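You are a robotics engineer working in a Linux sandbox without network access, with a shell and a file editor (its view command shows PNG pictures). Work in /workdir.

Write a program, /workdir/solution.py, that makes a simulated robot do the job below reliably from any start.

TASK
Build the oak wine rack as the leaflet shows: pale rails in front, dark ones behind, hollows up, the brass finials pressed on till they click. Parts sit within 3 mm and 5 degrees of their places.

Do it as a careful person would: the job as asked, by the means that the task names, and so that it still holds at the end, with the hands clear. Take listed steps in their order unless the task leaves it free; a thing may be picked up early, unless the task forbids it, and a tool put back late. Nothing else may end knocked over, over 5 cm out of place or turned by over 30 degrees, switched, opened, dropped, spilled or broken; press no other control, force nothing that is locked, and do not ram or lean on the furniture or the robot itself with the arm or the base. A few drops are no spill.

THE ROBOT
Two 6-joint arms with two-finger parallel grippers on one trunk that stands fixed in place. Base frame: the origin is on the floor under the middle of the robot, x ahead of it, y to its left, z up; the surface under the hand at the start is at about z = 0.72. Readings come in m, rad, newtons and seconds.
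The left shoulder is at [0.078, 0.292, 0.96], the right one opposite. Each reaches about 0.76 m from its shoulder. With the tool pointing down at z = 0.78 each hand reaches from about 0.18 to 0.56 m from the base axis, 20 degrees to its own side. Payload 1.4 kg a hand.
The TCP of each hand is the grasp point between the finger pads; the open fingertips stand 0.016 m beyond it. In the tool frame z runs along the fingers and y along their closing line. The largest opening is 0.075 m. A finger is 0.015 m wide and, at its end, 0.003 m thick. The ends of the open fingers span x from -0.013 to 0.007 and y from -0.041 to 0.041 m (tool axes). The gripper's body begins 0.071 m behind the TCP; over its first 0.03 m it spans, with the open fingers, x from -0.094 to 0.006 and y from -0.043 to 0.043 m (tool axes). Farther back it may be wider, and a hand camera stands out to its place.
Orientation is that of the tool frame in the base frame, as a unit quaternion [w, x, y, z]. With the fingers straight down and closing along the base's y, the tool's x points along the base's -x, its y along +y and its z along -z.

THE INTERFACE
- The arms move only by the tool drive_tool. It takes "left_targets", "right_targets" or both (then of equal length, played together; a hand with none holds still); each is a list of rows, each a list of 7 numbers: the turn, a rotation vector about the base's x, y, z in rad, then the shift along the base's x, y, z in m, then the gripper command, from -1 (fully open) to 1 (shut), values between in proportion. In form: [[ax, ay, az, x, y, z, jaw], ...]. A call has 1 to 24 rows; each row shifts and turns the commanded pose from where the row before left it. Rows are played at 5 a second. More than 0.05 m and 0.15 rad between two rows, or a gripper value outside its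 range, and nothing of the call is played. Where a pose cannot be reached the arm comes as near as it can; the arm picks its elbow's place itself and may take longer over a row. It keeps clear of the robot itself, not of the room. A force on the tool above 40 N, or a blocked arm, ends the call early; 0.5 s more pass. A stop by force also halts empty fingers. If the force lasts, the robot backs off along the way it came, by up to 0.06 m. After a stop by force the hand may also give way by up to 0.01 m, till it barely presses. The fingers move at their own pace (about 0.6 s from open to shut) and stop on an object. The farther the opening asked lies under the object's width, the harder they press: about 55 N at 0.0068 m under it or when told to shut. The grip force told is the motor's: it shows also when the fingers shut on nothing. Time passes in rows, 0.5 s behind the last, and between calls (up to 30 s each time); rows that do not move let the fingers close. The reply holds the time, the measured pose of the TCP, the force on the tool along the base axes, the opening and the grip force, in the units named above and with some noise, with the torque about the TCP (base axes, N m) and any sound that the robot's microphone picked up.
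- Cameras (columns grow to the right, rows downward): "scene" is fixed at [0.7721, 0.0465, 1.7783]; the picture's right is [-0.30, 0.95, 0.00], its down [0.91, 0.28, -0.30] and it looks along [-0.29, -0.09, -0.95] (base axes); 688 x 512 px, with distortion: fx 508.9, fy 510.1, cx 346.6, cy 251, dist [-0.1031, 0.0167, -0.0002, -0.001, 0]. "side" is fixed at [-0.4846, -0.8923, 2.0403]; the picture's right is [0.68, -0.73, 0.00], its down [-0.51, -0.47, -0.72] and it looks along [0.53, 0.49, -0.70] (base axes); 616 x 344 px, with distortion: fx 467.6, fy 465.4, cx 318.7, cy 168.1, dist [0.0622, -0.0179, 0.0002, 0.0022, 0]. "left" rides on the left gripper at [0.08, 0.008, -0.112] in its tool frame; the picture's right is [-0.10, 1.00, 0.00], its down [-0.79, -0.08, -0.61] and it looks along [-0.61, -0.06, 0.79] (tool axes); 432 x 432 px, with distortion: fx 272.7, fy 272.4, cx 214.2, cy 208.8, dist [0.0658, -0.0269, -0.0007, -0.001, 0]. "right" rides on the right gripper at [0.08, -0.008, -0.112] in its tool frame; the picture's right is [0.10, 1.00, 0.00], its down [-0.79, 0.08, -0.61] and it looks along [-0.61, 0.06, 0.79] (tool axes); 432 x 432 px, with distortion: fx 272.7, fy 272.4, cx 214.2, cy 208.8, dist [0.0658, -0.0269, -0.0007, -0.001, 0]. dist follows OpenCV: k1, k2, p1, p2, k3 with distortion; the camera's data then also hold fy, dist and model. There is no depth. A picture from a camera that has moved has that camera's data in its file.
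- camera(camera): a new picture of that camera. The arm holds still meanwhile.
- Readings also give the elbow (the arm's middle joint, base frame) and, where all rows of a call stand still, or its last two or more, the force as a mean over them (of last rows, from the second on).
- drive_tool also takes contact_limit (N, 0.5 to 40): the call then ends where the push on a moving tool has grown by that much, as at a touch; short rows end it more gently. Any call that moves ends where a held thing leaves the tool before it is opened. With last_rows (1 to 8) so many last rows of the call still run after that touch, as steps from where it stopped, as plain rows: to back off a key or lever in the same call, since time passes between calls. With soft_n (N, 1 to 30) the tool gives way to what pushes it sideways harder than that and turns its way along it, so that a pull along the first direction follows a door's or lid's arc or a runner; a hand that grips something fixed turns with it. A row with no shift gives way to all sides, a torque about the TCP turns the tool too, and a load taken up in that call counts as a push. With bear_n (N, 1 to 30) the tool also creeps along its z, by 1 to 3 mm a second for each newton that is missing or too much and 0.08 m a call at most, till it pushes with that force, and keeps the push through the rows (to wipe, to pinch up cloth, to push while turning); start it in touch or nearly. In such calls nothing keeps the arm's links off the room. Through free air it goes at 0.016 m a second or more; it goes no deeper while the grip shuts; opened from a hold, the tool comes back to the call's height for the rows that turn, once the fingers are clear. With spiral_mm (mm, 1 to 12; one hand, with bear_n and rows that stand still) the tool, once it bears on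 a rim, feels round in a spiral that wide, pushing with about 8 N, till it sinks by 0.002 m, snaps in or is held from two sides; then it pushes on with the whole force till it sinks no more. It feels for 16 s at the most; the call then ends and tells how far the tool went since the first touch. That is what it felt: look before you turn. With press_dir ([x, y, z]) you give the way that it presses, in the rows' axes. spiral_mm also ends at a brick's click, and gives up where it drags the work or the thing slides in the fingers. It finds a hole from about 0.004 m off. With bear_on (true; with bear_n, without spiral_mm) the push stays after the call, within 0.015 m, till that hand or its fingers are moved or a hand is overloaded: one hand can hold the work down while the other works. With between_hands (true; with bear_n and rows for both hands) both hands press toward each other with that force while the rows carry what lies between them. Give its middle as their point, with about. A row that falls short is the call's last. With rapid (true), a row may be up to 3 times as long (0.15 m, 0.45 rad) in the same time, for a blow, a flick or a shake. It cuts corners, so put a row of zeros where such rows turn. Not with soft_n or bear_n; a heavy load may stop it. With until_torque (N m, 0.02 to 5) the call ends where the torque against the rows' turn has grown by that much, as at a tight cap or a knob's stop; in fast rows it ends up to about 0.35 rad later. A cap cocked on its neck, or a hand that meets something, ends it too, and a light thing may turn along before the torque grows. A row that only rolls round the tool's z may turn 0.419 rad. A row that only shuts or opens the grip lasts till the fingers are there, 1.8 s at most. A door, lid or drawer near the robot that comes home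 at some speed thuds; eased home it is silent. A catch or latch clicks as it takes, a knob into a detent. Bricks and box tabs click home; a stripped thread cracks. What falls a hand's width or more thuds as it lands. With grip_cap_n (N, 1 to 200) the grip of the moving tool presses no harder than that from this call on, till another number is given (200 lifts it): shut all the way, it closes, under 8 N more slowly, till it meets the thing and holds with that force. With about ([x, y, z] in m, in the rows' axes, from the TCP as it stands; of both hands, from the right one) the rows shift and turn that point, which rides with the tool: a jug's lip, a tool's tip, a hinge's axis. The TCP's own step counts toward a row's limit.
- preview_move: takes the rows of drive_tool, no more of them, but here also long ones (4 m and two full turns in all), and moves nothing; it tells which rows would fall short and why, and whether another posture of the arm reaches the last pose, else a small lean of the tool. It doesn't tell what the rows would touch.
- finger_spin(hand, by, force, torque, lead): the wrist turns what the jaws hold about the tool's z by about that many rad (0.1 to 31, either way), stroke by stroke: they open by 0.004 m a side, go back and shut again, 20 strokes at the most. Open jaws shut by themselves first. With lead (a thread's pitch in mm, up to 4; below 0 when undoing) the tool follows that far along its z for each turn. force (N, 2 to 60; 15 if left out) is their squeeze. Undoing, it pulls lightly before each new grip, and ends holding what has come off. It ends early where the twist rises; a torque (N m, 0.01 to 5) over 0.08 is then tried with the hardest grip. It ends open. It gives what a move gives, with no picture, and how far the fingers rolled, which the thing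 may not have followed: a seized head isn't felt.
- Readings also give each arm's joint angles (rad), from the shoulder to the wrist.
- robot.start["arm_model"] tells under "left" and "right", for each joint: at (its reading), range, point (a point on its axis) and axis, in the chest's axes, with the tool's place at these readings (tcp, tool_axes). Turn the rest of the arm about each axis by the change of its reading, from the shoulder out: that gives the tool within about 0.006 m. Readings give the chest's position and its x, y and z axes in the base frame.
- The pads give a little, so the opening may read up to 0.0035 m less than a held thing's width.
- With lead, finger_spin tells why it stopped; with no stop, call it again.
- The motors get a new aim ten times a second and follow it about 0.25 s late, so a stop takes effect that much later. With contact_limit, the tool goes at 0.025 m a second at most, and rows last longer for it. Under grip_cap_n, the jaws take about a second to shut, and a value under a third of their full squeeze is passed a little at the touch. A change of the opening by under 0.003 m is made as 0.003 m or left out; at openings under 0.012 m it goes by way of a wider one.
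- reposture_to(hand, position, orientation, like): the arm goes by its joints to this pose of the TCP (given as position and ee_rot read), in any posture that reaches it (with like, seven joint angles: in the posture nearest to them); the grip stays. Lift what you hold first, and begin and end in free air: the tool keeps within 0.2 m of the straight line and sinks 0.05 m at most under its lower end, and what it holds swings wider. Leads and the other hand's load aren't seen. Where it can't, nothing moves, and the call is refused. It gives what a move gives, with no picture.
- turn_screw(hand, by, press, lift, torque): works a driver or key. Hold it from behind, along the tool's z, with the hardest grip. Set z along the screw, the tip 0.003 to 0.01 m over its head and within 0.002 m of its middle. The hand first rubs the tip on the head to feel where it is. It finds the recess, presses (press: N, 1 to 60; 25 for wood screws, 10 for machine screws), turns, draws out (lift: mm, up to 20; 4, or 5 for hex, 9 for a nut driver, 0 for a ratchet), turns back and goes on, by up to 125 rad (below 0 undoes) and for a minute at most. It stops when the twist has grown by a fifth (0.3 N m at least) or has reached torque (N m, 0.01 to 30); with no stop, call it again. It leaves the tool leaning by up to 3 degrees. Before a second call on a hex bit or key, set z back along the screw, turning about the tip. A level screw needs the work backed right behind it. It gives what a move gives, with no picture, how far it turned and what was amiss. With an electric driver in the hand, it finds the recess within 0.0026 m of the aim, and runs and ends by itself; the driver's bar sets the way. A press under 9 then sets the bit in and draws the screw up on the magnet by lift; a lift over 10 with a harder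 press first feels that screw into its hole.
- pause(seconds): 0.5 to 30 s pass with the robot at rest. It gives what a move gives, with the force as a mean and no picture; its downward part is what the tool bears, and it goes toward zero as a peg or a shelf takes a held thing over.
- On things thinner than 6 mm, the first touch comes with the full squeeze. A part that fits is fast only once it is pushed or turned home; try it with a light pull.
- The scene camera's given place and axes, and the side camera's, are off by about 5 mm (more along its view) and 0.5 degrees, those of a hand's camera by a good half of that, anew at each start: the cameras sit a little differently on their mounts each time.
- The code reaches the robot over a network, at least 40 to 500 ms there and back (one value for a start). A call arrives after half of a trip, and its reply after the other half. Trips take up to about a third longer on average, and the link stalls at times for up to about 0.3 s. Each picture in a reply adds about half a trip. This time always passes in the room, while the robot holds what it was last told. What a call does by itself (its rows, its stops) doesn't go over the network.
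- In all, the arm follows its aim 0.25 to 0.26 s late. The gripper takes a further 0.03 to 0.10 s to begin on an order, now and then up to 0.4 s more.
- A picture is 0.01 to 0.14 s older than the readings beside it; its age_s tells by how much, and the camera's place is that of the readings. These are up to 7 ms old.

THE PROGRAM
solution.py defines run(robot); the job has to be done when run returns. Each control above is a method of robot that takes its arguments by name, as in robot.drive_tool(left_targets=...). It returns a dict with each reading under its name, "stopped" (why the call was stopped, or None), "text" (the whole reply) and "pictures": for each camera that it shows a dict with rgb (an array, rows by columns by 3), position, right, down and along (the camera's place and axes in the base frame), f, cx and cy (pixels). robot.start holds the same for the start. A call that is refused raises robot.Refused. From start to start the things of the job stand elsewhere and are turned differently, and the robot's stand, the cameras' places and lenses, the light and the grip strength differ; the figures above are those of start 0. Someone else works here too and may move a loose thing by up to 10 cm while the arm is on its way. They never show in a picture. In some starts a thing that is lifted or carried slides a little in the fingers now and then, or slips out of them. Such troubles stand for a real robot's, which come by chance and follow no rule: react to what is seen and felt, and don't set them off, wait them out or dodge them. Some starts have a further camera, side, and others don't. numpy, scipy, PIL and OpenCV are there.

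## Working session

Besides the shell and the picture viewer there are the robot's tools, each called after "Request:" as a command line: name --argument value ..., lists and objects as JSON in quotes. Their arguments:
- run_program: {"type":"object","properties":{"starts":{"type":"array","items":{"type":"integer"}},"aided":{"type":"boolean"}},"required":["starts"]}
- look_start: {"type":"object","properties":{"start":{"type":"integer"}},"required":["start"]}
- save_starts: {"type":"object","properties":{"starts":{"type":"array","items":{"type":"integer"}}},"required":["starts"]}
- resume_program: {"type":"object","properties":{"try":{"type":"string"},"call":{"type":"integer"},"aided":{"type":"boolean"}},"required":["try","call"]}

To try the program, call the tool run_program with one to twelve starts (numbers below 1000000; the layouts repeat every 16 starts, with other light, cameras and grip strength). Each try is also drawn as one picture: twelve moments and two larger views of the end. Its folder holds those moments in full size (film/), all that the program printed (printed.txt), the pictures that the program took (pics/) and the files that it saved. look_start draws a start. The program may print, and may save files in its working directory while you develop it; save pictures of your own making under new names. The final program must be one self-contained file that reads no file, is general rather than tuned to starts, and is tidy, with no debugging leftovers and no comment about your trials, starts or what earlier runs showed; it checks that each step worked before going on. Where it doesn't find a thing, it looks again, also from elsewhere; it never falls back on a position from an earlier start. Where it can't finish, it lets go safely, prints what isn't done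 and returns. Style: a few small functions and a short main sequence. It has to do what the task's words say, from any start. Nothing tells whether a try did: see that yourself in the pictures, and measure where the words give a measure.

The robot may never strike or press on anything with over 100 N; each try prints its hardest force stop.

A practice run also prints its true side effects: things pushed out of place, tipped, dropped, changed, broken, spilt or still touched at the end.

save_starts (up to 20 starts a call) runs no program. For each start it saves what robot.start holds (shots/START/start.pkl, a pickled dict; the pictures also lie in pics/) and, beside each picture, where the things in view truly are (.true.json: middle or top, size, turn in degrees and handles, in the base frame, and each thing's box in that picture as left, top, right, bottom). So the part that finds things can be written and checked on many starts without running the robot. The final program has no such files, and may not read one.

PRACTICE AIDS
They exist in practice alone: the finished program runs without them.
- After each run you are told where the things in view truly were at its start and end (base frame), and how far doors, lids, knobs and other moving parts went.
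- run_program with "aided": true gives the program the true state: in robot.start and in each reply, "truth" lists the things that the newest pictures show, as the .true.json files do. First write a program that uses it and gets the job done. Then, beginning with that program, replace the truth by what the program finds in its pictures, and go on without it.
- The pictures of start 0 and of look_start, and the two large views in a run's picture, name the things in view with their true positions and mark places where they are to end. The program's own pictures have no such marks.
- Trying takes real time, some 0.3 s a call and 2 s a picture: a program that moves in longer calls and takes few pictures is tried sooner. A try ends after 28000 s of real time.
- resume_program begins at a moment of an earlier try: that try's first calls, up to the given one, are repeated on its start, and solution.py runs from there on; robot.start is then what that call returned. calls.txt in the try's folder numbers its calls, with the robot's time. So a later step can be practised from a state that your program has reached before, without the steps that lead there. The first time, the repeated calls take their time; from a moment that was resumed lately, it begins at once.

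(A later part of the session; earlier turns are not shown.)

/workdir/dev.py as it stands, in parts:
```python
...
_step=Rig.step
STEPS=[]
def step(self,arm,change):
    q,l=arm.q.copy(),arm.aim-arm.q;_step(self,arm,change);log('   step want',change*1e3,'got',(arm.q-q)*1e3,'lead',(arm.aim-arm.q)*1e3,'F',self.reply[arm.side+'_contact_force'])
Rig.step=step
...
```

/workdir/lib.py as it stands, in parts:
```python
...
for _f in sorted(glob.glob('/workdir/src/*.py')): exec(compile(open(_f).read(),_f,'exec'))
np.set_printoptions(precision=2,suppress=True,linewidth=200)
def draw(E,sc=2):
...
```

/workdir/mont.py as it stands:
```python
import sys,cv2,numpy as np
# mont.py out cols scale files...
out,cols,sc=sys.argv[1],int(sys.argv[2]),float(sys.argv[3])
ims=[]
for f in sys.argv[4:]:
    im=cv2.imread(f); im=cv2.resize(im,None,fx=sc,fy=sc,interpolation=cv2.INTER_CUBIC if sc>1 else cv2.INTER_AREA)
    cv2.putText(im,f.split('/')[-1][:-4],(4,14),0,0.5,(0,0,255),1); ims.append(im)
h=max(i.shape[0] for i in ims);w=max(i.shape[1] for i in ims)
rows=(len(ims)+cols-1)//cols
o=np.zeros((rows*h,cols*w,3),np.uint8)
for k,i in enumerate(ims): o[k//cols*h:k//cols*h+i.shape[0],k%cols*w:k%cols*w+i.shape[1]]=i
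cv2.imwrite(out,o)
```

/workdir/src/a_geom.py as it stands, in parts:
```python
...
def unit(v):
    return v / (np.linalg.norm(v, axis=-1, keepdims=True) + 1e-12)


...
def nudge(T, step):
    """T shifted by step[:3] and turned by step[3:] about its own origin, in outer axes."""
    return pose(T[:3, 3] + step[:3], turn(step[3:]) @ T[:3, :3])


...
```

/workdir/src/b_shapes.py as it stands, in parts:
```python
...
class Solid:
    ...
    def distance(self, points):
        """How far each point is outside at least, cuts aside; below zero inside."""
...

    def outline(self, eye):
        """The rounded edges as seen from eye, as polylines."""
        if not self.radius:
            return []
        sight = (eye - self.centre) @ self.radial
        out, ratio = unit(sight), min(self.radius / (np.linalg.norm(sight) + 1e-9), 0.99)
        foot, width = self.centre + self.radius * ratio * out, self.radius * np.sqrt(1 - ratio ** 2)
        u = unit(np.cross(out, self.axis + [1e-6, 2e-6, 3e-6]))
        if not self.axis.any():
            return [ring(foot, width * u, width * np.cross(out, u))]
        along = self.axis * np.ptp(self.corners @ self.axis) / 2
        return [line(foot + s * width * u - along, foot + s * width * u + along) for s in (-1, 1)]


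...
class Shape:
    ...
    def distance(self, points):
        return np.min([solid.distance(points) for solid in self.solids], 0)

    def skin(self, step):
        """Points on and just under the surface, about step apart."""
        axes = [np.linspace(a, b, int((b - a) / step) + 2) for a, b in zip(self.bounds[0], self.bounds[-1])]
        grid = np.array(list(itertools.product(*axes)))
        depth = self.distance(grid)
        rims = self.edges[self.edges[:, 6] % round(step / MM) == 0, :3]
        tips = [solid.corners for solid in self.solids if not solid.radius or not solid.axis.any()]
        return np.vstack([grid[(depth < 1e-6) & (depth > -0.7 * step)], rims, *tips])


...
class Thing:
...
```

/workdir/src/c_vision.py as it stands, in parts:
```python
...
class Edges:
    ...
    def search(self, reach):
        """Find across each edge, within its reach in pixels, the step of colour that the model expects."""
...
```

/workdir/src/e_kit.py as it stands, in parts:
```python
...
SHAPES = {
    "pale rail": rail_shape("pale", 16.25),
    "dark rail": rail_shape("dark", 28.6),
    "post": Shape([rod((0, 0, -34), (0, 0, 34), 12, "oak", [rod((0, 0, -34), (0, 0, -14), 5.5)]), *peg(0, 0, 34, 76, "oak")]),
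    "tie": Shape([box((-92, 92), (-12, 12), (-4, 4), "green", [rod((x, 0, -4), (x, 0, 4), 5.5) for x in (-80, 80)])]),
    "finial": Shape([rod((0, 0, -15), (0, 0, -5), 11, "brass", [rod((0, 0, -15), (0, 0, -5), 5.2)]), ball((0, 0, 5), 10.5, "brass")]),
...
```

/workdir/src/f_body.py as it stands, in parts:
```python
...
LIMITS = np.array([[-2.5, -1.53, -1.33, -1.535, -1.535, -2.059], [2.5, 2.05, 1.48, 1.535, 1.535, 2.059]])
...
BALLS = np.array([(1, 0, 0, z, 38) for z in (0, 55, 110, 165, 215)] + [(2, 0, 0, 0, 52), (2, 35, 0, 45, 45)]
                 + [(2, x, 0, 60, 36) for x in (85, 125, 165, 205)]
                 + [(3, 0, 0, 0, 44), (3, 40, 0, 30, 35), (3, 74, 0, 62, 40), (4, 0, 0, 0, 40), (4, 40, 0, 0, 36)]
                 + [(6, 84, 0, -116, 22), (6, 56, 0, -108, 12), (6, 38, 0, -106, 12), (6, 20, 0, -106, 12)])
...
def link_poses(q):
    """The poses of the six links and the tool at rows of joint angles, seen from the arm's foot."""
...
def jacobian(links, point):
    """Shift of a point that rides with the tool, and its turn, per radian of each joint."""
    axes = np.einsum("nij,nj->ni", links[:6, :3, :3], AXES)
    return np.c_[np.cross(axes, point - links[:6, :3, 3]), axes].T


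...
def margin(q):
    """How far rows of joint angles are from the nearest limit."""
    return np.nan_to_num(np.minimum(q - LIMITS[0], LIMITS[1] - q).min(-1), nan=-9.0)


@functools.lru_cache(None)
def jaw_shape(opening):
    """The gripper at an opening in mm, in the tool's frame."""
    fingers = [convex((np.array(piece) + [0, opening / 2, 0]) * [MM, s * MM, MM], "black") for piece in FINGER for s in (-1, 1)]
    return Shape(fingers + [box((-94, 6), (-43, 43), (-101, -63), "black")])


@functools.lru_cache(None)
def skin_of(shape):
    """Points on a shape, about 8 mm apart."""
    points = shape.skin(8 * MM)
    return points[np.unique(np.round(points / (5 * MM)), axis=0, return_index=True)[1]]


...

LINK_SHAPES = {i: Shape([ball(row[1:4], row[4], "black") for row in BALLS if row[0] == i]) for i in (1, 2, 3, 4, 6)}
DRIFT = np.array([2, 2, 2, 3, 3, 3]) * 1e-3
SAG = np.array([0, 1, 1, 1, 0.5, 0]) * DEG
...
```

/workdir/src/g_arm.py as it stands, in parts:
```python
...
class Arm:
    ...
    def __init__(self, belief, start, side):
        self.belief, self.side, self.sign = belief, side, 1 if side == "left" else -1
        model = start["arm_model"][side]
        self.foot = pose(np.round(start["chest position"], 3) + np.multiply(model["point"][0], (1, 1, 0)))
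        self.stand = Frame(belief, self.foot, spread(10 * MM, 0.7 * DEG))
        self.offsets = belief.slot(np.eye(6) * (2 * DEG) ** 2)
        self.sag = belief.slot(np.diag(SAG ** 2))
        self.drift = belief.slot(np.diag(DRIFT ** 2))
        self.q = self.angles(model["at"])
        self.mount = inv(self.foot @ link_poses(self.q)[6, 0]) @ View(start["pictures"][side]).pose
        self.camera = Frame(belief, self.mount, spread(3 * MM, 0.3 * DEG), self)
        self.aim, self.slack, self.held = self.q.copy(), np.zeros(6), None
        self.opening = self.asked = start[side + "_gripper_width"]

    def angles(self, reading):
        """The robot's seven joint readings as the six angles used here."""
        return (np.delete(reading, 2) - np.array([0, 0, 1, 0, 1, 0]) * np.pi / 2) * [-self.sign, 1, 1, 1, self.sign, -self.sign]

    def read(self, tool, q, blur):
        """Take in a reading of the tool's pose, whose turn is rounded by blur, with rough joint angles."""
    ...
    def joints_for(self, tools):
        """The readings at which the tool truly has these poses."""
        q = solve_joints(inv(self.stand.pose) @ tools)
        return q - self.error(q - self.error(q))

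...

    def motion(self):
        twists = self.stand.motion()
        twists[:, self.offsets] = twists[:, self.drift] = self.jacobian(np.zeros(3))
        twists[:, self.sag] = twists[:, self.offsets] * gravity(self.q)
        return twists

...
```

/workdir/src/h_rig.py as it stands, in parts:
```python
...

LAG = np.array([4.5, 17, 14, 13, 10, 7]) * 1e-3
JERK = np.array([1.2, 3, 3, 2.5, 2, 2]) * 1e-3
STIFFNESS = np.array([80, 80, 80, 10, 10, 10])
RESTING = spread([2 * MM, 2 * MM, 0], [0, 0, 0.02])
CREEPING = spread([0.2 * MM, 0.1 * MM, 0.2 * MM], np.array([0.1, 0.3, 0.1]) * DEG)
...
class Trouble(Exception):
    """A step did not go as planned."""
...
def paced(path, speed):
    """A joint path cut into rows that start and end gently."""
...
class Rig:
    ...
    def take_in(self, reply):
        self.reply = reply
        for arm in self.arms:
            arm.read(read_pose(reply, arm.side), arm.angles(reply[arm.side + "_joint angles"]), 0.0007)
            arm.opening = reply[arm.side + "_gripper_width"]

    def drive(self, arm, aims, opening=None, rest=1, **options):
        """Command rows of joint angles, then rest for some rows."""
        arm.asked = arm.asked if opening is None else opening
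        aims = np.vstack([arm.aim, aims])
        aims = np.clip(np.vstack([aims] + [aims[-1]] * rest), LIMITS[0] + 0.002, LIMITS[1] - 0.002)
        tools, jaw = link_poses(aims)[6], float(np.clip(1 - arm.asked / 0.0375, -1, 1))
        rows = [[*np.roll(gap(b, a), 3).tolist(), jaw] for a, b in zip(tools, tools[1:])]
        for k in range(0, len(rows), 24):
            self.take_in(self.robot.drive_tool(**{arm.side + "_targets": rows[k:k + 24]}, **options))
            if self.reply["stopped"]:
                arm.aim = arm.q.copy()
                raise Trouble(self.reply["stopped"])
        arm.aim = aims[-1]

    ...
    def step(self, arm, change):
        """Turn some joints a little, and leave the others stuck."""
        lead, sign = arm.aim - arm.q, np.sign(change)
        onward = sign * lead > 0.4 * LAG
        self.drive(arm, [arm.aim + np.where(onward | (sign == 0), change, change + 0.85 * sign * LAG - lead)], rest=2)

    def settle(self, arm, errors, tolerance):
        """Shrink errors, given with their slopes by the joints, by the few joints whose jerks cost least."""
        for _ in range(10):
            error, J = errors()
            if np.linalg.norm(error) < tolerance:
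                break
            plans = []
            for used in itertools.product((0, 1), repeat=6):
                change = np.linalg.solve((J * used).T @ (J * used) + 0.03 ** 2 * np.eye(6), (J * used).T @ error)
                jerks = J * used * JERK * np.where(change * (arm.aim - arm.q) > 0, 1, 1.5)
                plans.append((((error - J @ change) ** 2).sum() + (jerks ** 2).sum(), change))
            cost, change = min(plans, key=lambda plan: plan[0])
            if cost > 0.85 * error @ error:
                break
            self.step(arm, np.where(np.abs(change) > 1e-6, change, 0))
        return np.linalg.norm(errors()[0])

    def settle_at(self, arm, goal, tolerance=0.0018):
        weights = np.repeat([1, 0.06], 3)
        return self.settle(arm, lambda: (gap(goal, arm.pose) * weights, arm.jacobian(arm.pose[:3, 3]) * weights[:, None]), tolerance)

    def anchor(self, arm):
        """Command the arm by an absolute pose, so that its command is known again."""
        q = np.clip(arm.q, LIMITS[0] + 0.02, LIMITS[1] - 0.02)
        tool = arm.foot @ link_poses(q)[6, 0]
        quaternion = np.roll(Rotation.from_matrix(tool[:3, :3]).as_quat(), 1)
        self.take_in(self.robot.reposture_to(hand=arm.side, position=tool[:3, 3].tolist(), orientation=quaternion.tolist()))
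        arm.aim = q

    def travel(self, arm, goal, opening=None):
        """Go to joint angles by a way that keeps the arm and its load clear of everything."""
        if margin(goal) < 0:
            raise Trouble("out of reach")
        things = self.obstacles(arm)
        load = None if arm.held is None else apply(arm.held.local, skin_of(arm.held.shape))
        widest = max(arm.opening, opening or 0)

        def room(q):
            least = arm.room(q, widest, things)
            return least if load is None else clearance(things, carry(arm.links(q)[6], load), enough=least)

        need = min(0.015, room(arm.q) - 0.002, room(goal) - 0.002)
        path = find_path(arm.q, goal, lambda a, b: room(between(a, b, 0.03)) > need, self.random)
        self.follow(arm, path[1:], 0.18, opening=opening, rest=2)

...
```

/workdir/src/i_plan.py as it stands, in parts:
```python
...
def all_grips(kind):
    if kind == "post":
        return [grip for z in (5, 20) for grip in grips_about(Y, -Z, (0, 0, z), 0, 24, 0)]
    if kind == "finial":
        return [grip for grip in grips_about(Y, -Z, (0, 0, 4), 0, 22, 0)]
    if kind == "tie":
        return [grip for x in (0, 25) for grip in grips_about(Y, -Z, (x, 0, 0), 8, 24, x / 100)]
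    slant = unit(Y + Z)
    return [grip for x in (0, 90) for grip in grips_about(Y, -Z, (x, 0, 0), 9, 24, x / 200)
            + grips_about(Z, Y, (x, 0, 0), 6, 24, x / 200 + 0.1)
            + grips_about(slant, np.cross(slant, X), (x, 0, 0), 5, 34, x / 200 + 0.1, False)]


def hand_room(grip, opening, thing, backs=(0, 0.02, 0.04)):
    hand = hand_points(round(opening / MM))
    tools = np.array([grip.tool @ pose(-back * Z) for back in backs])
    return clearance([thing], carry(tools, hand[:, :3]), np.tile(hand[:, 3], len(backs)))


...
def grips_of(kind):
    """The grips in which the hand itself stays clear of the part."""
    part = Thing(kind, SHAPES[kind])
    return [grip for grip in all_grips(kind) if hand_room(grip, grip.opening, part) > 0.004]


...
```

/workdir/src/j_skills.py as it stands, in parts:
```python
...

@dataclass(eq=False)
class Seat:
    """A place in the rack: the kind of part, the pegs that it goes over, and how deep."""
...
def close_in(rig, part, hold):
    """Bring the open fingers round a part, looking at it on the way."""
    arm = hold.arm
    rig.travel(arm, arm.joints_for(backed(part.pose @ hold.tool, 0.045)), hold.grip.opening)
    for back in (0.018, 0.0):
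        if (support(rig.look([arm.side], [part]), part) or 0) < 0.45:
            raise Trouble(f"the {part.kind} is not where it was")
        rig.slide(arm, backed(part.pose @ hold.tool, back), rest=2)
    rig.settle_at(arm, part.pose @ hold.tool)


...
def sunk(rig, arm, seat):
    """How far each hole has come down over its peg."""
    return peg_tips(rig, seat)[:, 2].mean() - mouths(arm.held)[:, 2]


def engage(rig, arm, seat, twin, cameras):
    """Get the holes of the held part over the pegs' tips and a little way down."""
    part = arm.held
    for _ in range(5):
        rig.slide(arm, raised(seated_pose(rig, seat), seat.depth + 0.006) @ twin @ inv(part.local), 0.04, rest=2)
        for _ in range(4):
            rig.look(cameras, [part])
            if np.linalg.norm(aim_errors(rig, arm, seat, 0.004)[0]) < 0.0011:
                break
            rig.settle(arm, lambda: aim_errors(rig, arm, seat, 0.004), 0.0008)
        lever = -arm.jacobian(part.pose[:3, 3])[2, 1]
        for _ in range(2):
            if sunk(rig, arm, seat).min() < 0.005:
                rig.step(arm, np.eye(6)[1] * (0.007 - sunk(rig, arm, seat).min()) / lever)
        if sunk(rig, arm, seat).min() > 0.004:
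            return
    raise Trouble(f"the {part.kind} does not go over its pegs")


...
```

View /workdir/v/a.png

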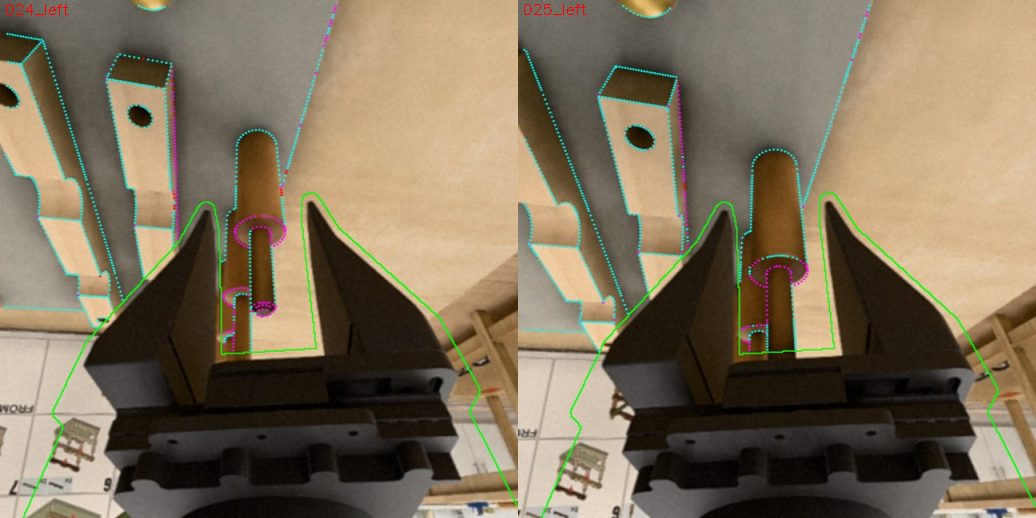

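```bash
cd /workdir && python3 - <<'E'
p='src/b_shapes.py';s=open(p).read()
a=s.index('    def skin(self, step):');b=s.index('@dataclass(eq=False)\nclass Thing')
s=s[:a]+'''    @functools.cached_property
    def skin(self):
        """Points on the surface, some 7 mm apart; cuts aside."""
        corners, faces = [], []
        for solid in self.solids:
            hull = ConvexHull(solid.hull_points())
            corners.append(hull.points)
            for face in hull.points[hull.simplices]:
                n = int(np.ptp(face, axis=0).max() / (4 * MM)) + 1
                faces.append(np.array([(i, j, n - i - j) for i in range(n + 1) for j in range(n + 1 - i)]) / n @ face)
        points = np.vstack(corners + [self.edges[:, :3]] + faces)
        points = points[self.distance(points) > -0.5 * MM]
        return points[np.unique(np.floor(points / (9 * MM)), axis=0, return_index=True)[1]]


'''+s[b:]
s=s.replace('''    def outline(self, eye):''','''    def hull_points(self):
        if self.axis.any():
            return np.vstack([crease[::4] for crease in self.creases])
        if self.radius:
            return self.centre + self.radius * unit(np.array([d for d in itertools.product((-1, 0, 1), repeat=3) if any(d)]))
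        return self.corners

    def outline(self, eye):''')
open(p,'w').write(s)

p='src/f_body.py';s=open(p).read()
a=s.index('@functools.lru_cache(None)\ndef skin_of');b=s.index('LINK_SHAPES')
s=s[:a]+'''@functools.lru_cache(None)
def hand_points(opening):
    """Rows of centre and radius for balls that outline the gripper and its camera."""
    jaws = jaw_shape(opening)
    points = np.vstack([jaws.skin[jaws.skin[:, 2] > -0.1], *[solid.corners for solid in jaws.solids]])
    return np.vstack([np.c_[points, np.zeros(len(points))], BALLS[BALLS[:, 0] == 6, 1:] * MM])


'''+s[b:]
s=s.replace('''DRIFT = np''','''LAG = np.array([4.5, 18, 11, 9, 9, 5]) * 1e-3
JERK = np.array([1.2, 3, 3, 2.5, 2, 2]) * 1e-3
STIFFNESS = np.array([80, 80, 80, 10, 10, 10])
DRIFT = np''')
open(p,'w').write(s)

p='src/e_kit.py';s=open(p).read()
s+='''WEIGHTS = {"pale rail": 0.8, "dark rail": 0.8, "post": 0.2, "tie": 0.2, "finial": 0.3}
'''
open(p,'w').write(s)

p='src/g_arm.py';s=open(p).read()
s=s.replace('''        self.aim, self.slack, self.held = self.q.copy(), np.zeros(6), None
''','''        self.aim, self.command, self.slack = self.q, self.q, np.zeros(6)
        self.lags, self.push, self.held = np.array([LAG, LAG]), np.zeros(3), None
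''')
s=s.replace('''    def motion(self):''','''    def lag(self, sign):
        """How far each joint's aim must lead to turn it this way."""
        return sign * np.where(sign > 0, *self.lags)

    def learn_lags(self, before):
        """Learn from a move in free air that began at these joint angles."""
        lead, moved = self.aim - self.q, self.q - before
        for lags, sign in zip(self.lags, (1, -1)):
            slid = (sign * moved > 0.004) & (sign * lead > 0)
            lags += 0.5 * np.where(slid | (sign * lead > lags), np.clip(sign * lead, 0.4 * LAG, 1.8 * LAG) - lags, 0)

    def brace(self, q):
        """What must be added to the aim for the soft joints to bear the load and give the push."""
        links = self.links(q)[:, 0]
        torque = self.push @ jacobian(links, links[6, :3, 3])[:3]
        if self.held:
            torque += WEIGHTS[self.held.kind] * jacobian(links, (links[6] @ self.held.local)[:3, 3])[2]
        return torque / STIFFNESS

    def motion(self):''')
open(p,'w').write(s)

p='src/h_rig.py';s=open(p).read()
s=s.replace('''LAG = np.array([4.5, 17, 14, 13, 10, 7]) * 1e-3
JERK = np.array([1.2, 3, 3, 2.5, 2, 2]) * 1e-3
STIFFNESS = np.array([80, 80, 80, 10, 10, 10])
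''','')
a=s.index('    def drive(');b=s.index('    def settle(self')
s=s[:a]+'''    def drive(self, arm, aims, opening=None, rest=2):
        """Aim at rows of joint angles, then rest for some rows."""
        arm.asked = arm.asked if opening is None else opening
        commands = [np.clip(aim + arm.brace(aim), LIMITS[0] + 0.002, LIMITS[1] - 0.002) for aim in aims]
        tools = link_poses(np.vstack([arm.command] + commands + commands[-1:] * rest))[6]
        rows = []
        for a, b in zip(tools, tools[1:]):
            shift, angle = np.split(gap(b, a), 2)
            count = int(max(np.linalg.norm(shift) / 0.049, np.linalg.norm(angle) / 0.148)) + 1
            rows += [[*(angle / count).tolist(), *(shift / count).tolist(), max(1 - arm.asked / 0.0375, -1.0)]] * count
        for k in range(0, len(rows), 24):
            self.take_in(self.robot.drive_tool(**{arm.side + "_targets": rows[k:k + 24]}))
            if self.reply["stopped"]:
                why = self.reply["stopped"]
                self.anchor(arm)
                raise Trouble(why)
        arm.aim, arm.command = aims[-1], commands[-1]

    def follow(self, arm, path, speed, opening=None):
        """Go along joint waypoints, leading each joint by what its friction holds it back."""
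        rows, lead, aims = paced([arm.q, *path], speed), arm.aim - arm.q, []
        for a, b in zip(np.vstack([arm.q, rows]), rows):
            lead = lead + (arm.lag(np.sign(b - a)) - lead) * np.clip(np.abs(b - a) / 0.003, 0, 1)
            aims.append(b + lead)
        self.drive(arm, aims, opening)

    def slide(self, arm, goal, speed=0.06, free=True):
        """Go in a straight line to a true pose of the tool."""
        tool, before = arm.pose, arm.q
        path = arm.joints_for(np.array([nudge(tool, share * gap(goal, tool)) for share in np.linspace(0.2, 1, 5)]))
        if margin(path).min() < 0:
            raise Trouble("out of reach")
        self.follow(arm, path, speed)
        if free:
            arm.learn_lags(before)

    def step(self, arm, change, free=True):
        """Turn some joints a little, and leave the others stuck."""
        lead, lag, before = arm.aim - arm.q, arm.lag(np.sign(change)), arm.q
        self.drive(arm, [arm.aim + change + np.where(lag * lead >= 0.6 * lag ** 2, 0, 0.9 * lag - lead)])
        if free:
            arm.learn_lags(before)

'''+s[b:]
s=s.replace('''            if np.linalg.norm(error) < tolerance:
                break''','''            if np.linalg.norm(error) < tolerance or arm.strained():
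                break''')
s=s.replace("        arm.aim = q\n","        arm.aim = arm.command = q\n")
s=s.replace("skin_of(arm.held.shape)","arm.held.shape.skin")
s=s.replace("        self.follow(arm, path[1:], 0.18, opening=opening, rest=2)","        arm.lags = (arm.lags + LAG) / 2\n        self.follow(arm, path[1:], 0.18, opening)")
open(p,'w').write(s)

p='src/g_arm.py';s=open(p).read()
s=s.replace('''    def brace(self, q):''','''    def strained(self):
        """Whether something holds the arm back more than its friction can."""
        return (np.abs(self.aim - self.q) > 1.5 * LAG + 0.012).any()

    def brace(self, q):''')
open(p,'w').write(s)

p='src/j_skills.py';s=open(p).read()
s=s.replace(", rest=2)",")")
s=s.replace('''        for _ in range(2):
            if sunk(rig, arm, seat).min() < 0.005:
                rig.step(arm, np.eye(6)[1] * (0.007 - sunk(rig, arm, seat).min()) / lever)''','''        for _ in range(4):
            if sunk(rig, arm, seat).min() < 0.005 and not arm.strained():
                rig.step(arm, np.eye(6)[1] * (0.007 - sunk(rig, arm, seat).min()) / lever, free=False)''')
s=s.replace("rig.slide(arm, tool(hold.short), 0.025)","rig.slide(arm, tool(hold.short), 0.025, free=False)")
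s=s.replace('''    rig.settle_at(arm, part.pose @ hold.tool)
''','''    if rig.settle_at(arm, part.pose @ hold.tool) > 0.005:
        raise Trouble(f"the hand does not get round the {part.kind}")
''')
open(p,'w').write(s)
p='src/i_plan.py';s=open(p).read()
s=s.replace("for z in (5, 20) for grip","for z in (8, 22) for grip")
open(p,'w').write(s)
p='dev.py';s=open(p).read()
s=s.replace("def step(self,arm,change):","def step(self,arm,change,**k):").replace("_step(self,arm,change);","_step(self,arm,change,**k);")
s=s.replace("np.set_printoptions","np.set_printoptions")
open(p,'w').write(s)
E
cat > t15.py <<'E'
exec(open('lib.py').read())
t=time.time();print(len(hand_points(44)),time.time()-t,{k:len(s.skin) for k,s in SHAPES.items()},time.time()-t);print({k:len(grips_of(k)) for k in SHAPES},time.time()-t)
for g in grips_of('post'):
    if g.tool[1,1]>0:print(g.tool[2,3],g.tool[:3,2],round(hand_room(g,g.opening,Thing('',SHAPES['post']))*1e3,1))
E
OMP_NUM_THREADS=1 python3 t15.py
```

```text
558 0.02259206771850586 {'pale rail': 344, 'dark rail': 344, 'post': 116, 'tie': 176, 'finial': 36} 0.07708454132080078
{'pale rail': 150, 'dark rail': 150, 'post': 90, 'tie': 64, 'finial': 48} 0.34853339195251465
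0.008 [-0.26  0.   -0.97] 5.5
0.008 [-0.5   0.   -0.87] 10.0
0.008 [-0.71  0.   -0.71] 10.0
0.008 [-0.87  0.   -0.5 ] 10.0
0.008 [-0.97  0.   -0.26] 10.0
0.008 [-1.  0. -0.] 10.0
0.008 [-0.97  0.    0.26] 10.0
0.008 [-0.87  0.    0.5 ] 10.0
0.008 [-0.71  0.    0.71] 10.0
0.008 [-0.5   0.    0.87] 10.0
0.008 [-0.26  0.    0.97] 10.0
0.008 [-0.  0.  1.] 10.0
0.008 [0.26 0.   0.97] 10.0
0.008 [0.5  0.   0.87] 10.0
0.008 [0.71 0.   0.71] 10.0
0.008 [0.87 0.   0.5 ] 10.0
0.008 [0.97 0.   0.26] 10.0
0.008 [1. 0. 0.] 10.0
0.008 [ 0.97  0.   -0.26] 10.0
0.008 [ 0.87  0.   -0.5 ] 10.0
0.008 [ 0.71  0.   -0.71] 10.0
0.022 [ 0.  0. -1.] 9.0
0.022 [-0.26  0.   -0.97] 10.2
0.022 [-0.5   0.   -0.87] 10.0
0.022 [-0.71  0.   -0.71] 10.0
0.022 [-0.87  0.   -0.5 ] 10.0
0.022 [-0.97  0.   -0.26] 10.0
0.022 [-1.  0. -0.] 10.0
0.022 [-0.97  0.    0.26] 10.0
0.022 [-0.87  0.    0.5 ] 10.0
0.022 [-0.71  0.    0.71] 10.0
0.022 [-0.5   0.    0.87] 9.1
0.022 [-0.26  0.    0.97] 5.9
0.022 [-0.  0.  1.] 7.0
0.022 [0.26 0.   0.97] 6.4
0.022 [0.5  0.   0.87] 10.0
0.022 [0.71 0.   0.71] 10.0
0.022 [0.87 0.   0.5 ] 10.0
0.022 [0.97 0.   0.26] 10.0
0.022 [1. 0. 0.] 10.0
0.022 [ 0.97  0.   -0.26] 10.0
0.022 [ 0.87  0.   -0.5 ] 10.0
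0.022 [ 0.71  0.   -0.71] 10.1
0.022 [ 0.5   0.   -0.87] 10.0
0.022 [ 0.26  0.   -0.97] 10.1
```

```bash
cd /workdir && sed -i 's/hand_room(grip, grip.opening, part) > 0.004/hand_room(grip, grip.opening, part) > 0.0055/' src/i_plan.py
```

```text
(no output)
```

Request:
run_program --starts '[14,30]' --aided true

```text
start 14: the program crashed; ended at 335 s after 206 calls; force stops 0; side effects: wine rack post2 is still touched; picture: runs/011_start14/film.png
truly, at the start (base frame, m): pale neck rail middle [0.4, 0.19, 0.75], turned 0.0 degrees; dark bottle rail middle [0.4, -0.17, 0.75], turned 0.0 degrees; turned post middle [0.5, 0.362, 0.793], turned -90.0 degrees; turned post middle [0.438, 0.362, 0.793], turned -90.0 degrees; turned post middle [0.376, 0.362, 0.793], turned -90.0 degrees; turned post middle [0.314, 0.362, 0.793], turned -90.0 degrees; pale neck rail middle [0.4, 0.246, 0.75], turned 0.0 degrees; dark bottle rail middle [0.4, -0.226, 0.75], turned 0.0 degrees; turned post middle [0.5, -0.342, 0.793], turned -90.0 degrees; turned post middle [0.438, -0.342, 0.793], turned -90.0 degrees; turned post middle [0.376, -0.342, 0.793], turned -90.0 degrees; turned post middle [0.314, -0.342, 0.793], turned -90.0 degrees; pale neck rail middle [0.4, 0.302, 0.75], turned 0.0 degrees; dark bottle rail middle [0.4, -0.282, 0.75], turned 0.0 degrees; side tie middle [0.257, 0.12, 0.751], turned 0.0 degrees; side tie middle [0.257, -0.1, 0.751], turned 0.0 degrees
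truly, at the end (base frame, m): pale neck rail middle [0.4, 0.19, 0.75], turned 0.0 degrees; dark bottle rail middle [0.4, -0.17, 0.75], turned 0.0 degrees; turned post middle [0.5, 0.362, 0.793], turned -90.0 degrees; turned post middle [0.438, 0.362, 0.793], turned -90.0 degrees; turned post middle [0.338, 0.122, 0.858], turned -135.0 degrees; turned post middle [0.5, 0.12, 0.833], turned -135.0 degrees; pale neck rail middle [0.34, 0.01, 0.766], turned -90.0 degrees; dark bottle rail middle [0.5, 0.01, 0.766], turned 90.0 degrees; turned post middle [0.5, -0.342, 0.793], turned -90.0 degrees; turned post middle [0.438, -0.342, 0.793], turned -90.0 degrees; turned post middle [0.376, -0.342, 0.793], turned -90.0 degrees; turned post middle [0.499, -0.1, 0.833], turned -60.0 degrees; pale neck rail middle [0.4, 0.302, 0.75], turned 0.0 degrees; dark bottle rail middle [0.4, -0.282, 0.75], turned 0.0 degrees; side tie middle [0.257, 0.12, 0.751], turned 0.0 degrees; side tie middle [0.257, -0.1, 0.751], turned 0.0 degrees
Traceback (most recent call last):
  File "solution.py", line 20, in run
    pick(rig,part,h);place(rig,seat,p)
                     ~~~~~^^^^^^^^^^^^
  File "/workdir/src/j_skills.py", line 163, in place
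    engage(rig, arm, seat, hold.twin, cameras)
    ~~~~~~^^^^^^^^^^^^^^^^^^^^^^^^^^^^^^^^^^^^
  File "/workdir/src/j_skills.py", line 141, in engage
    raise Trouble(f"the {part.kind} does not go over its pegs")
lib.Trouble: the post does not go over its pegs

start 30: the program crashed; ended at 434 s after 257 calls; force stops 0; side effects: none; picture: runs/011_start30/film.png
truly, at the start (base frame, m): pale neck rail middle [0.4, 0.19, 0.75], turned 0.0 degrees; dark bottle rail middle [0.4, -0.17, 0.75], turned 0.0 degrees; turned post middle [0.5, 0.362, 0.793], turned -90.0 degrees; turned post middle [0.438, 0.362, 0.793], turned -90.0 degrees; turned post middle [0.376, 0.362, 0.793], turned -90.0 degrees; turned post middle [0.314, 0.362, 0.793], turned -90.0 degrees; pale neck rail middle [0.4, 0.246, 0.75], turned 0.0 degrees; dark bottle rail middle [0.4, -0.226, 0.75], turned 0.0 degrees; turned post middle [0.5, -0.342, 0.793], turned -90.0 degrees; turned post middle [0.438, -0.342, 0.793], turned -90.0 degrees; turned post middle [0.376, -0.342, 0.793], turned -90.0 degrees; turned post middle [0.314, -0.342, 0.793], turned -90.0 degrees; pale neck rail middle [0.4, 0.302, 0.75], turned 0.0 degrees; dark bottle rail middle [0.4, -0.282, 0.75], turned 0.0 degrees; side tie middle [0.257, 0.12, 0.751], turned 0.0 degrees; side tie middle [0.257, -0.1, 0.751], turned 0.0 degrees
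truly, at the end (base frame, m): pale neck rail middle [0.4, 0.19, 0.75], turned 0.0 degrees; dark bottle rail middle [0.4, -0.17, 0.75], turned 0.0 degrees; turned post middle [0.5, 0.362, 0.793], turned -90.0 degrees; turned post middle [0.438, 0.362, 0.793], turned -90.0 degrees; turned post middle [0.34, 0.12, 0.833], turned -136.0 degrees; turned post middle [0.5, 0.12, 0.833], turned -137.0 degrees; pale neck rail middle [0.34, 0.01, 0.766], turned -90.0 degrees; dark bottle rail middle [0.5, 0.01, 0.766], turned 90.0 degrees; turned post middle [0.5, -0.342, 0.793], turned -90.0 degrees; turned post middle [0.438, -0.342, 0.793], turned -90.0 degrees; turned post middle [0.34, -0.1, 0.833], turned -44.0 degrees; turned post middle [0.5, -0.1, 0.833], turned -58.0 degrees; pale neck rail middle [0.389, 0.237, 0.75], turned -3.0 degrees; dark bottle rail middle [0.5, 0.01, 0.858], turned 90.0 degrees; side tie middle [0.257, 0.12, 0.751], turned 0.0 degrees; side tie middle [0.257, -0.1, 0.751], turned 0.0 degrees
Traceback (most recent call last):
  File "solution.py", line 20, in run
    pick(rig,part,h);place(rig,seat,p)
    ~~~~^^^^^^^^^^^^
  File "/workdir/src/j_skills.py", line 72, in pick
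    close_in(rig, part, hold)
    ~~~~~~~~^^^^^^^^^^^^^^^^^
  File "/workdir/src/j_skills.py", line 63, in close_in
    raise Trouble(f"the {part.kind} is not where it was")
lib.Trouble: the pale rail is not where it was
```

```bash
cd /workdir; cat > lv.py <<'E'
import sys,re
# compact log view: lv.py file from to
L=open(sys.argv[1]).read().split('\n');a,b=int(sys.argv[2]),int(sys.argv[3]) if len(sys.argv)>3 else 10**9
def sq(m):
    try: return '['+' '.join(('%.1f'%float(x)).rstrip('0').rstrip('.').replace('-0','-') if abs(float(x))>=0.05 else '0' for x in m.group(1).replace(',',' ').split())+']'
    except ValueError: return m.group(0)
for i,l in enumerate(L):
    if (a<=i+1<=b if a>=0 else i>=len(L)+a) and (len(sys.argv)<5 or re.search(sys.argv[4],l)):
        l=re.sub(r' [lr] d\[[^\]]*\]','',l) if 'look' in l else l
        h,_,t=l.partition('|') if 'look' in l else ('','',l)
        print(i+1,(h+re.sub(r'\[([^\]]*)\]',sq,t)).replace("'",'')[:230])
E
grep -n "==" runs/011_start14/log.txt | cut -c1-100; python3 lv.py runs/011_start14/log.txt -75
```

```text
8:== dark rail [0, 1] r p[0 0 9] z[-0.5  0.  -0.9] y[-0. -1. -0.] c0.47 s0 r p[0 0 9] z[-0.5  0.  -0
39:== pale rail [2, 3] l p[0 0 9] z[ 0.  0. -1.] y[0. 1. 0.] c0.34 s0 l p[0 0 9] z[ 0.  0. -1.] y[0.
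69:== post [0] l p[ 0  0 22] z[-0.3  0.  -1. ] y[-0. -1. -0.] c0.00 s0 l p[ 0  0 22] z[-0.3  0.  -1.
93:== post [1] r p[ 0  0 22] z[ 0.3  0.  -1. ] y[0. 1. 0.] c0.00 s0 r p[ 0  0 22] z[ 0.3  0.  -1. ] 
127:== post [2] l p[ 0  0 22] z[ 0.3  0.  -1. ] y[0. 1. 0.] c0.00 s0 l p[ 0  0 22] z[ 0.3  0.  -1. ]
114    step want [0 7 0 0 0 0] got [0.2 1.7 0 -1.3 1.5 0.1] lead [3.1 17.5 -9.3 3.1 -4.8 4.6] F [-1.6 -.5 -.4]
115    step want [0 7 0 0 0 -2.5] got [0.2 6.5 -.2 -.4 -2.1 -2.9] lead [2.9 17.9 -9 3.5 -2.6 -4.9] F [-2.5 -1.9 -.1]
116   settle [2.2 2.1 -.7 0 0] -> [-.6 -.3 -.1 -.1 0.3]
117  look#30 [right, left] [0.78, 0.89]  post 0.69 d[0.5 0.3 0.6 1.2 -2.8 1.8] est-true [1 0 0.9] tilt 1
118    step want [0 0 0 4 0 0] got [0.4 3 -.9 4.4 0.2 -.9] lead [2.8 14.5 -7.2 5.5 -2.5 -3.8] F [-1.7 -.6 -.8]
119   settle [-1 -.6 -.4 -.2 0.4] -> [-.6 -.4 0.1 -.1 0.2]
120  look#31 [right, left] [0.82, 0.89]  post 0.68 d[-.2 0 -.2 0.1 0.2 0.8] est-true [1.2 0.8 0.6] tilt 1
121    step want [0 23.2 0 0 0 0] got [0.7 11.8 3.9 -4.3 -.7 -.6] lead [2.2 25.7 -10.7 9.5 -2.5 -2.8] F [-2.4 -.7 0.9]
122    step want [0 10.4 0 0 0 0] got [-.3 13 0.1 -7.2 -.2 -.9] lead [2.5 23.1 -10.8 16.7 -2.4 -1.9] F [-.6 -1.7 0.5]
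123   slide [-.4 -.5 -9.9] left [-.2 -.1 -.6 3.1 -1.8 1.9] F [2.2 1 1.2] w 22.4
124   slide [-11.6 -3 43.4] left [-.6 0.4 0.2 -1.9 3.2 -1.4] F [0.6 -.2 -.5] w 44.6
125  look#32 [right, left] [0.8, 0.9]  post 0.65 d[-.1 -.2 0 -1.7 -.4 0] est-true [0.9 -.2 0] tilt 0
126 call 143
127 == post [2] l p[0 0 22] z[0.3 0 -1] y[0 1 0] c0.00 s0 l p[0 0 22] z[0.3 0 -1] y[0 1 0] c0.00 s0
128   travel right left [2.6 7.3 -3.3 -.8 -1.6 -1.4] cpu 0.0 clock 260.8
129   travel left left [1.1 -9.7 -5.9 1.2 -3.1 2.2] cpu 0.1 clock 265.9
130  look#33 [left] [0.77]  post 0.81 d[0.1 -.3 0 -.6 -.2 0] est-true [0.2 0 0.2] tilt 0
131   slide [9.1 4.8 -22.1] left [3.5 0.3 3.2 0.4 -17.3 -1.8] F [-.3 0 0.4] w 44.6
132  look#34 [left] [0.71]  post 0.79 d[0.1 0.1 0 -.4 0 0] est-true [0.3 0 0.1] tilt 0
133   slide [8.4 1.3 -14] left [3.2 0.1 2.6 3.4 -11.1 0] F [-.4 0.1 0.6] w 44.6
134    step want [0 -8.5 0 -6.9 -2.2 0] got [-.2 -5.2 -.5 -14.9 0.2 0.9] lead [2.7 -19.4 4.8 -5.4 -8.1 3.5] F [2.2 -.2 -.1]
135    step want [0 -5.1 0 7.5 -2.4 0] got [-.1 -11.2 1.3 7 -1.2 0] lead [2.8 -13.2 3.5 8.8 -9.2 3.4] F [2 0.5 -1.3]
136    step want [0 6.2 0 0 0 0] got [0.8 6.6 -.1 5.7 -2.6 0.1] lead [2 8.4 3.6 3 -6.7 3.4] F [-1.3 -.1 -.1]
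137   settle [3.2 0.1 2.6 0.2 -.7 0] -> [0.9 0.1 -.2 0.2 0.1 0.1]
138   slide [0 0 40] left [-.2 -.1 0.6 0.8 1.9 -.2] F [0.1 -.1 -1.6] w 22.4
139  look#35 [left] [0.72]  post 0.85 d[0.8 -.4 0.5 5.1 3.4 -1.5] est-true [0.3 -.1 1.1] tilt 0
140   travel left left [-2.9 4.8 -1.8 0.1 7 0.7] cpu 0.0 clock 284.4
141   travel right left [0.5 -7.6 -3 -.4 -1 1.6] cpu 0.0 clock 290.0
142  look#36 [left, right, scene] [0.84, 0.91, 0.81]  post 0.91 d[-.4 0 0.2 -.4 2.1 -2.3] est-true [0.1 0.3 0.8] tilt 1
143   slide [-1 -1.3 -15.8] left [0.3 -.6 -5.1 6 -6.1 -.4] F [0.7 0.5 1.3] w 22.4
144  look#37 [left, right] [0.86, 0.88]  post 0.88 d[0.1 0.2 -.2 0.3 1.4 1.2] est-true [-.2 -.2 0.8] tilt 1
145   settle [4.9 -3.5 -2.7 0.2 -.3] -> [4.9 -3.5 -2.7 0.2 -.3]
146  look#38 [left, right] [0.85, 0.87]  post 0.87 d[-.1 0 -.2 0.2 1.1 -.1] est-true [0.8 -.2 0.6] tilt 1
147   settle [4.9 -3.5 -2.6 0.2 -.3] -> [4.9 -3.5 -2.6 0.2 -.3]
148  look#39 [left, right] [0.85, 0.87]  post 0.91 d[0 0 -.1 0.1 0.2 -.1] est-true [0.8 -.2 0.5] tilt 1
149   settle [4.9 -3.4 -2.6 0.2 -.3] -> [4.9 -3.4 -2.6 0.2 -.3]
150  look#40 [left, right] [0.85, 0.88]  post 0.91 d[-.1 0 -.1 0.4 1.1 -.1] est-true [0.7 -.3 0.3] tilt 1
151   settle [4.9 -3.4 -2.5 0.2 -.4] -> [4.9 -3.4 -2.5 0.2 -.4]
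152   slide [0.3 -.7 -4.3] left [0.7 -.8 -3.9 4.5 -10.5 -.7] F [0.4 0.7 1] w 22.4
153  look#41 [left, right] [0.84, 0.87]  post 0.88 d[0 0 0 -.6 -.5 0] est-true [0.3 -.2 0.9] tilt 1
154   settle [5.2 -3.3 -2.4 0.2 -.4] -> [5.2 -3.3 -2.4 0.2 -.4]
155  look#42 [left, right] [0.84, 0.87]  post 0.88 d[0 0 -.1 -.2 0 0] est-true [0.3 -.2 0.8] tilt 1
156   settle [5.2 -3.3 -2.3 0.2 -.4] -> [5.2 -3.3 -2.3 0.2 -.4]
157  look#43 [left, right] [0.84, 0.87]  post 0.89 d[-.1 0 -.1 -.2 -.3 -.1] est-true [0.2 -.2 0.8] tilt 1
158   settle [5.3 -3.3 -2.3 0.2 -.4] -> [5.3 -3.3 -2.3 0.2 -.4]
159  look#44 [left, right] [0.85, 0.86]  post 0.91 d[-.1 0 -.1 0.2 1 -.1] est-true [0.1 -.2 0.7] tilt 1
160   settle [5.4 -3.3 -2.3 0.2 -.4] -> [5.4 -3.3 -2.3 0.2 -.4]
161   slide [0.9 -.8 -3.7] left [1 -.7 -3.6 5.3 -10.7 0] F [0.8 0 -.8] w 22.4
162  look#45 [left, right] [0.85, 0.87]  post 0.94 d[-.1 0.1 -.2 0.1 0.2 0] est-true [-.2 -.2 0.5] tilt 1
163   settle [5.6 -3.2 -2.2 0.2 -.4] -> [5.6 -3.2 -2.2 0.2 -.4]
164  look#46 [left, right] [0.85, 0.87]  post 0.92 d[-.1 0 -.1 0.2 0.9 0] est-true [0.8 -.2 0.3] tilt 1
165   settle [5.6 -3.2 -2.1 0.2 -.5] -> [5.6 -3.2 -2.1 0.2 -.5]
166  look#47 [left, right] [0.85, 0.87]  post 0.9 d[-.1 0.1 -.2 0.2 0.7 0] est-true [0.7 -.1 0.2] tilt 1
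167   settle [5.7 -3.2 -2.1 0.2 -.5] -> [5.7 -3.2 -2.1 0.2 -.5]
168  look#48 [left, right] [0.85, 0.87]  post 0.92 d[0 0 -.1 0 0.8 0] est-true [0.7 -.1 0.1] tilt 1
169   settle [5.7 -3.2 -2 0.2 -.5] -> [5.7 -3.2 -2 0.2 -.5]
170   slide [1.3 -.8 -3.1] left [1.2 -.9 -2.2 2.5 -11.3 0.4] F [0.8 0 0.7] w 22.4
171  look#49 [left, right] [0.84, 0.88]  post 0.95 d[0.2 0.2 -.3 0.7 -.2 0.7] est-true [0 -1 0.8] tilt 1
172   settle [4.8 -3.2 -1.5 0.1 -.4] -> [4.8 -3.2 -1.5 0.1 -.4]
173  look#50 [left, right] [0.84, 0.87]  post 0.94 d[0 0 -.2 0.5 1.3 0] est-true [1 -.9 0.7] tilt 1
174   settle [4.8 -3.2 -1.5 0.1 -.5] -> [4.8 -3.2 -1.5 0.1 -.5]
175  look#51 [left, right] [0.86, 0.87]  post 0.94 d[0 0 -.2 0 0.6 0] est-true [0.9 -.9 0.5] tilt 1
176   settle [4.8 -3.2 -1.4 0.1 -.5] -> [4.8 -3.2 -1.4 0.1 -.5]
177  look#52 [left, right] [0.85, 0.87]  post 0.92 d[-.1 0.1 -.1 0 0.2 0] est-true [0.8 -.9 0.4] tilt 1
178   settle [4.9 -3.2 -1.4 0.1 -.5] -> [4.9 -3.2 -1.4 0.1 -.5]
179   slide [1.1 -1.1 -1.4] left [1.4 -1.3 -1.1 0.7 -13.9 -.3] F [0.6 -.8 0.3] w 22.4
180  look#53 [left, right] [0.85, 0.87]  post 0.89 d[0.1 -.1 0 0 0 -.1] est-true [0.6 -.7 0.1] tilt 1
181   settle [5.1 -3.3 -1.2 0 -.6] -> [5.1 -3.3 -1.2 0 -.6]
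182  look#54 [left, right] [0.85, 0.87]  post 0.88 d[0.1 0 0 0 0 -.1] est-true [0.7 -.8 0.1] tilt 1
183   settle [5 -3.2 -1.2 0 -.6] -> [5 -3.2 -1.2 0 -.6]
184  look#55 [left, right] [0.85, 0.86]  post 0.89 d[0 0 -.1 0.4 0.8 0] est-true [0.7 -.8 0] tilt 1
185   settle [5 -3.2 -1.2 0 -.6] -> [5 -3.2 -1.2 0 -.6]
186  look#56 [left, right] [0.84, 0.87]  post 0.87 d[0 0 -.1 0.1 0.2 0] est-true [0.7 -.8 -.1] tilt 1
187   settle [5 -3.2 -1.2 0 -.6] -> [5 -3.2 -1.2 0 -.6]
188 
```

```bash
cd /workdir && cat > t14.py <<'E'
import sys;from dev import *
def drives(*rs):
    D=[]
    for r in rs:
        f=open(r+'/drives.pkl','rb')
        try:
            while 1:D.append(pickle.load(f))
        except EOFError:pass
    return D
if __name__=='__main__':
    np.set_printoptions(precision=0,suppress=True)
    for d in drives(sys.argv[1])[int(sys.argv[2]):int(sys.argv[3]) if len(sys.argv)>3 else None]:
        print(d['n'],d['side'][0],d['who'].split('/')[-1],'q',d['q']*1e3,'moved',(d['q']-d['q0'])*1e3,'lead',(d['aim']-d['q'])*1e3,d['F'],d['T'])
E
OMP_NUM_THREADS=1 python3 t14.py runs/011_start14 -9; python3 mont.py v/a.png 1 1 runs/011_start14/o/036*
```

```text
154 l <module> q [183. 341. 644. 290.  52. -29.] moved [ 0.  0. -0. -0.  0.  0.] lead [ 2.  8.  3.  3. -7.  3.] [-0.7, -0.7, 2.0] [0.02, 0.0, 0.03]
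155 l pick q [183. 240. 579. 450.  51. -30.] moved [   1. -100.  -65.  160.   -1.   -1.] lead [  0. -15. -11.  10.  -5.   3.] [0.1, -0.1, -1.6] [0.0, -0.01, -0.02]
157 l place q [-592.  210.  436.  616.   28.  -29.] moved [-776.  -31. -143.  167.  -23.   -0.] lead [ -7. -12. -13.   9.  -2.   3.] [-0.1, 1.6, -1.1] [-0.02, -0.03, 0.02]
158 r watch q [ 961.  104.  187.  782.   31. 1071.] moved [1433.  209.   28. -606. -329. 2411.] lead [  5.  10.   7.  -9. -10.   6.] [-0.8, -0.9, 1.1] [-0.03, 0.04, 0.02]
162 l engage q [-598.  230.  459.  579.   30.  -31.] moved [ -6.  20.  24. -38.   4.  -3.] lead [ -9.  22.  18. -29.  14.  -3.] [0.7, 0.5, 1.3] [-0.01, 0.04, -0.02]
171 l engage q [-598.  230.  461.  578.   30.  -31.] moved [-1. -1.  2. -1.  1. -1.] lead [-12.  24.  25. -35.  21.  -6.] [0.4, 0.7, 1.0] [-0.02, 0.03, 0.01]
180 l engage q [-599.  231.  461.  578.   31.  -30.] moved [-1. -0.  0. -1.  1. -1.] lead [-13.  27.  26. -35.  24.  -8.] [0.8, 0.0, -0.8] [-0.03, 0.01, -0.01]
189 l engage q [-600.  234.  464.  574.   35.  -31.] moved [-2.  1.  2. -4.  5. -2.] lead [-12.  26.  25. -33.  22.  -8.] [0.8, 0.0, 0.7] [0.03, 0.01, 0.01]
198 l engage q [-600.  234.  466.  574.   34.  -30.] moved [-1. -1.  1. -0.  1. -1.] lead [-12.  20.  25. -33.  24.  -9.] [0.6, -0.8, 0.3] [-0.02, 0.02, 0.0]
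```

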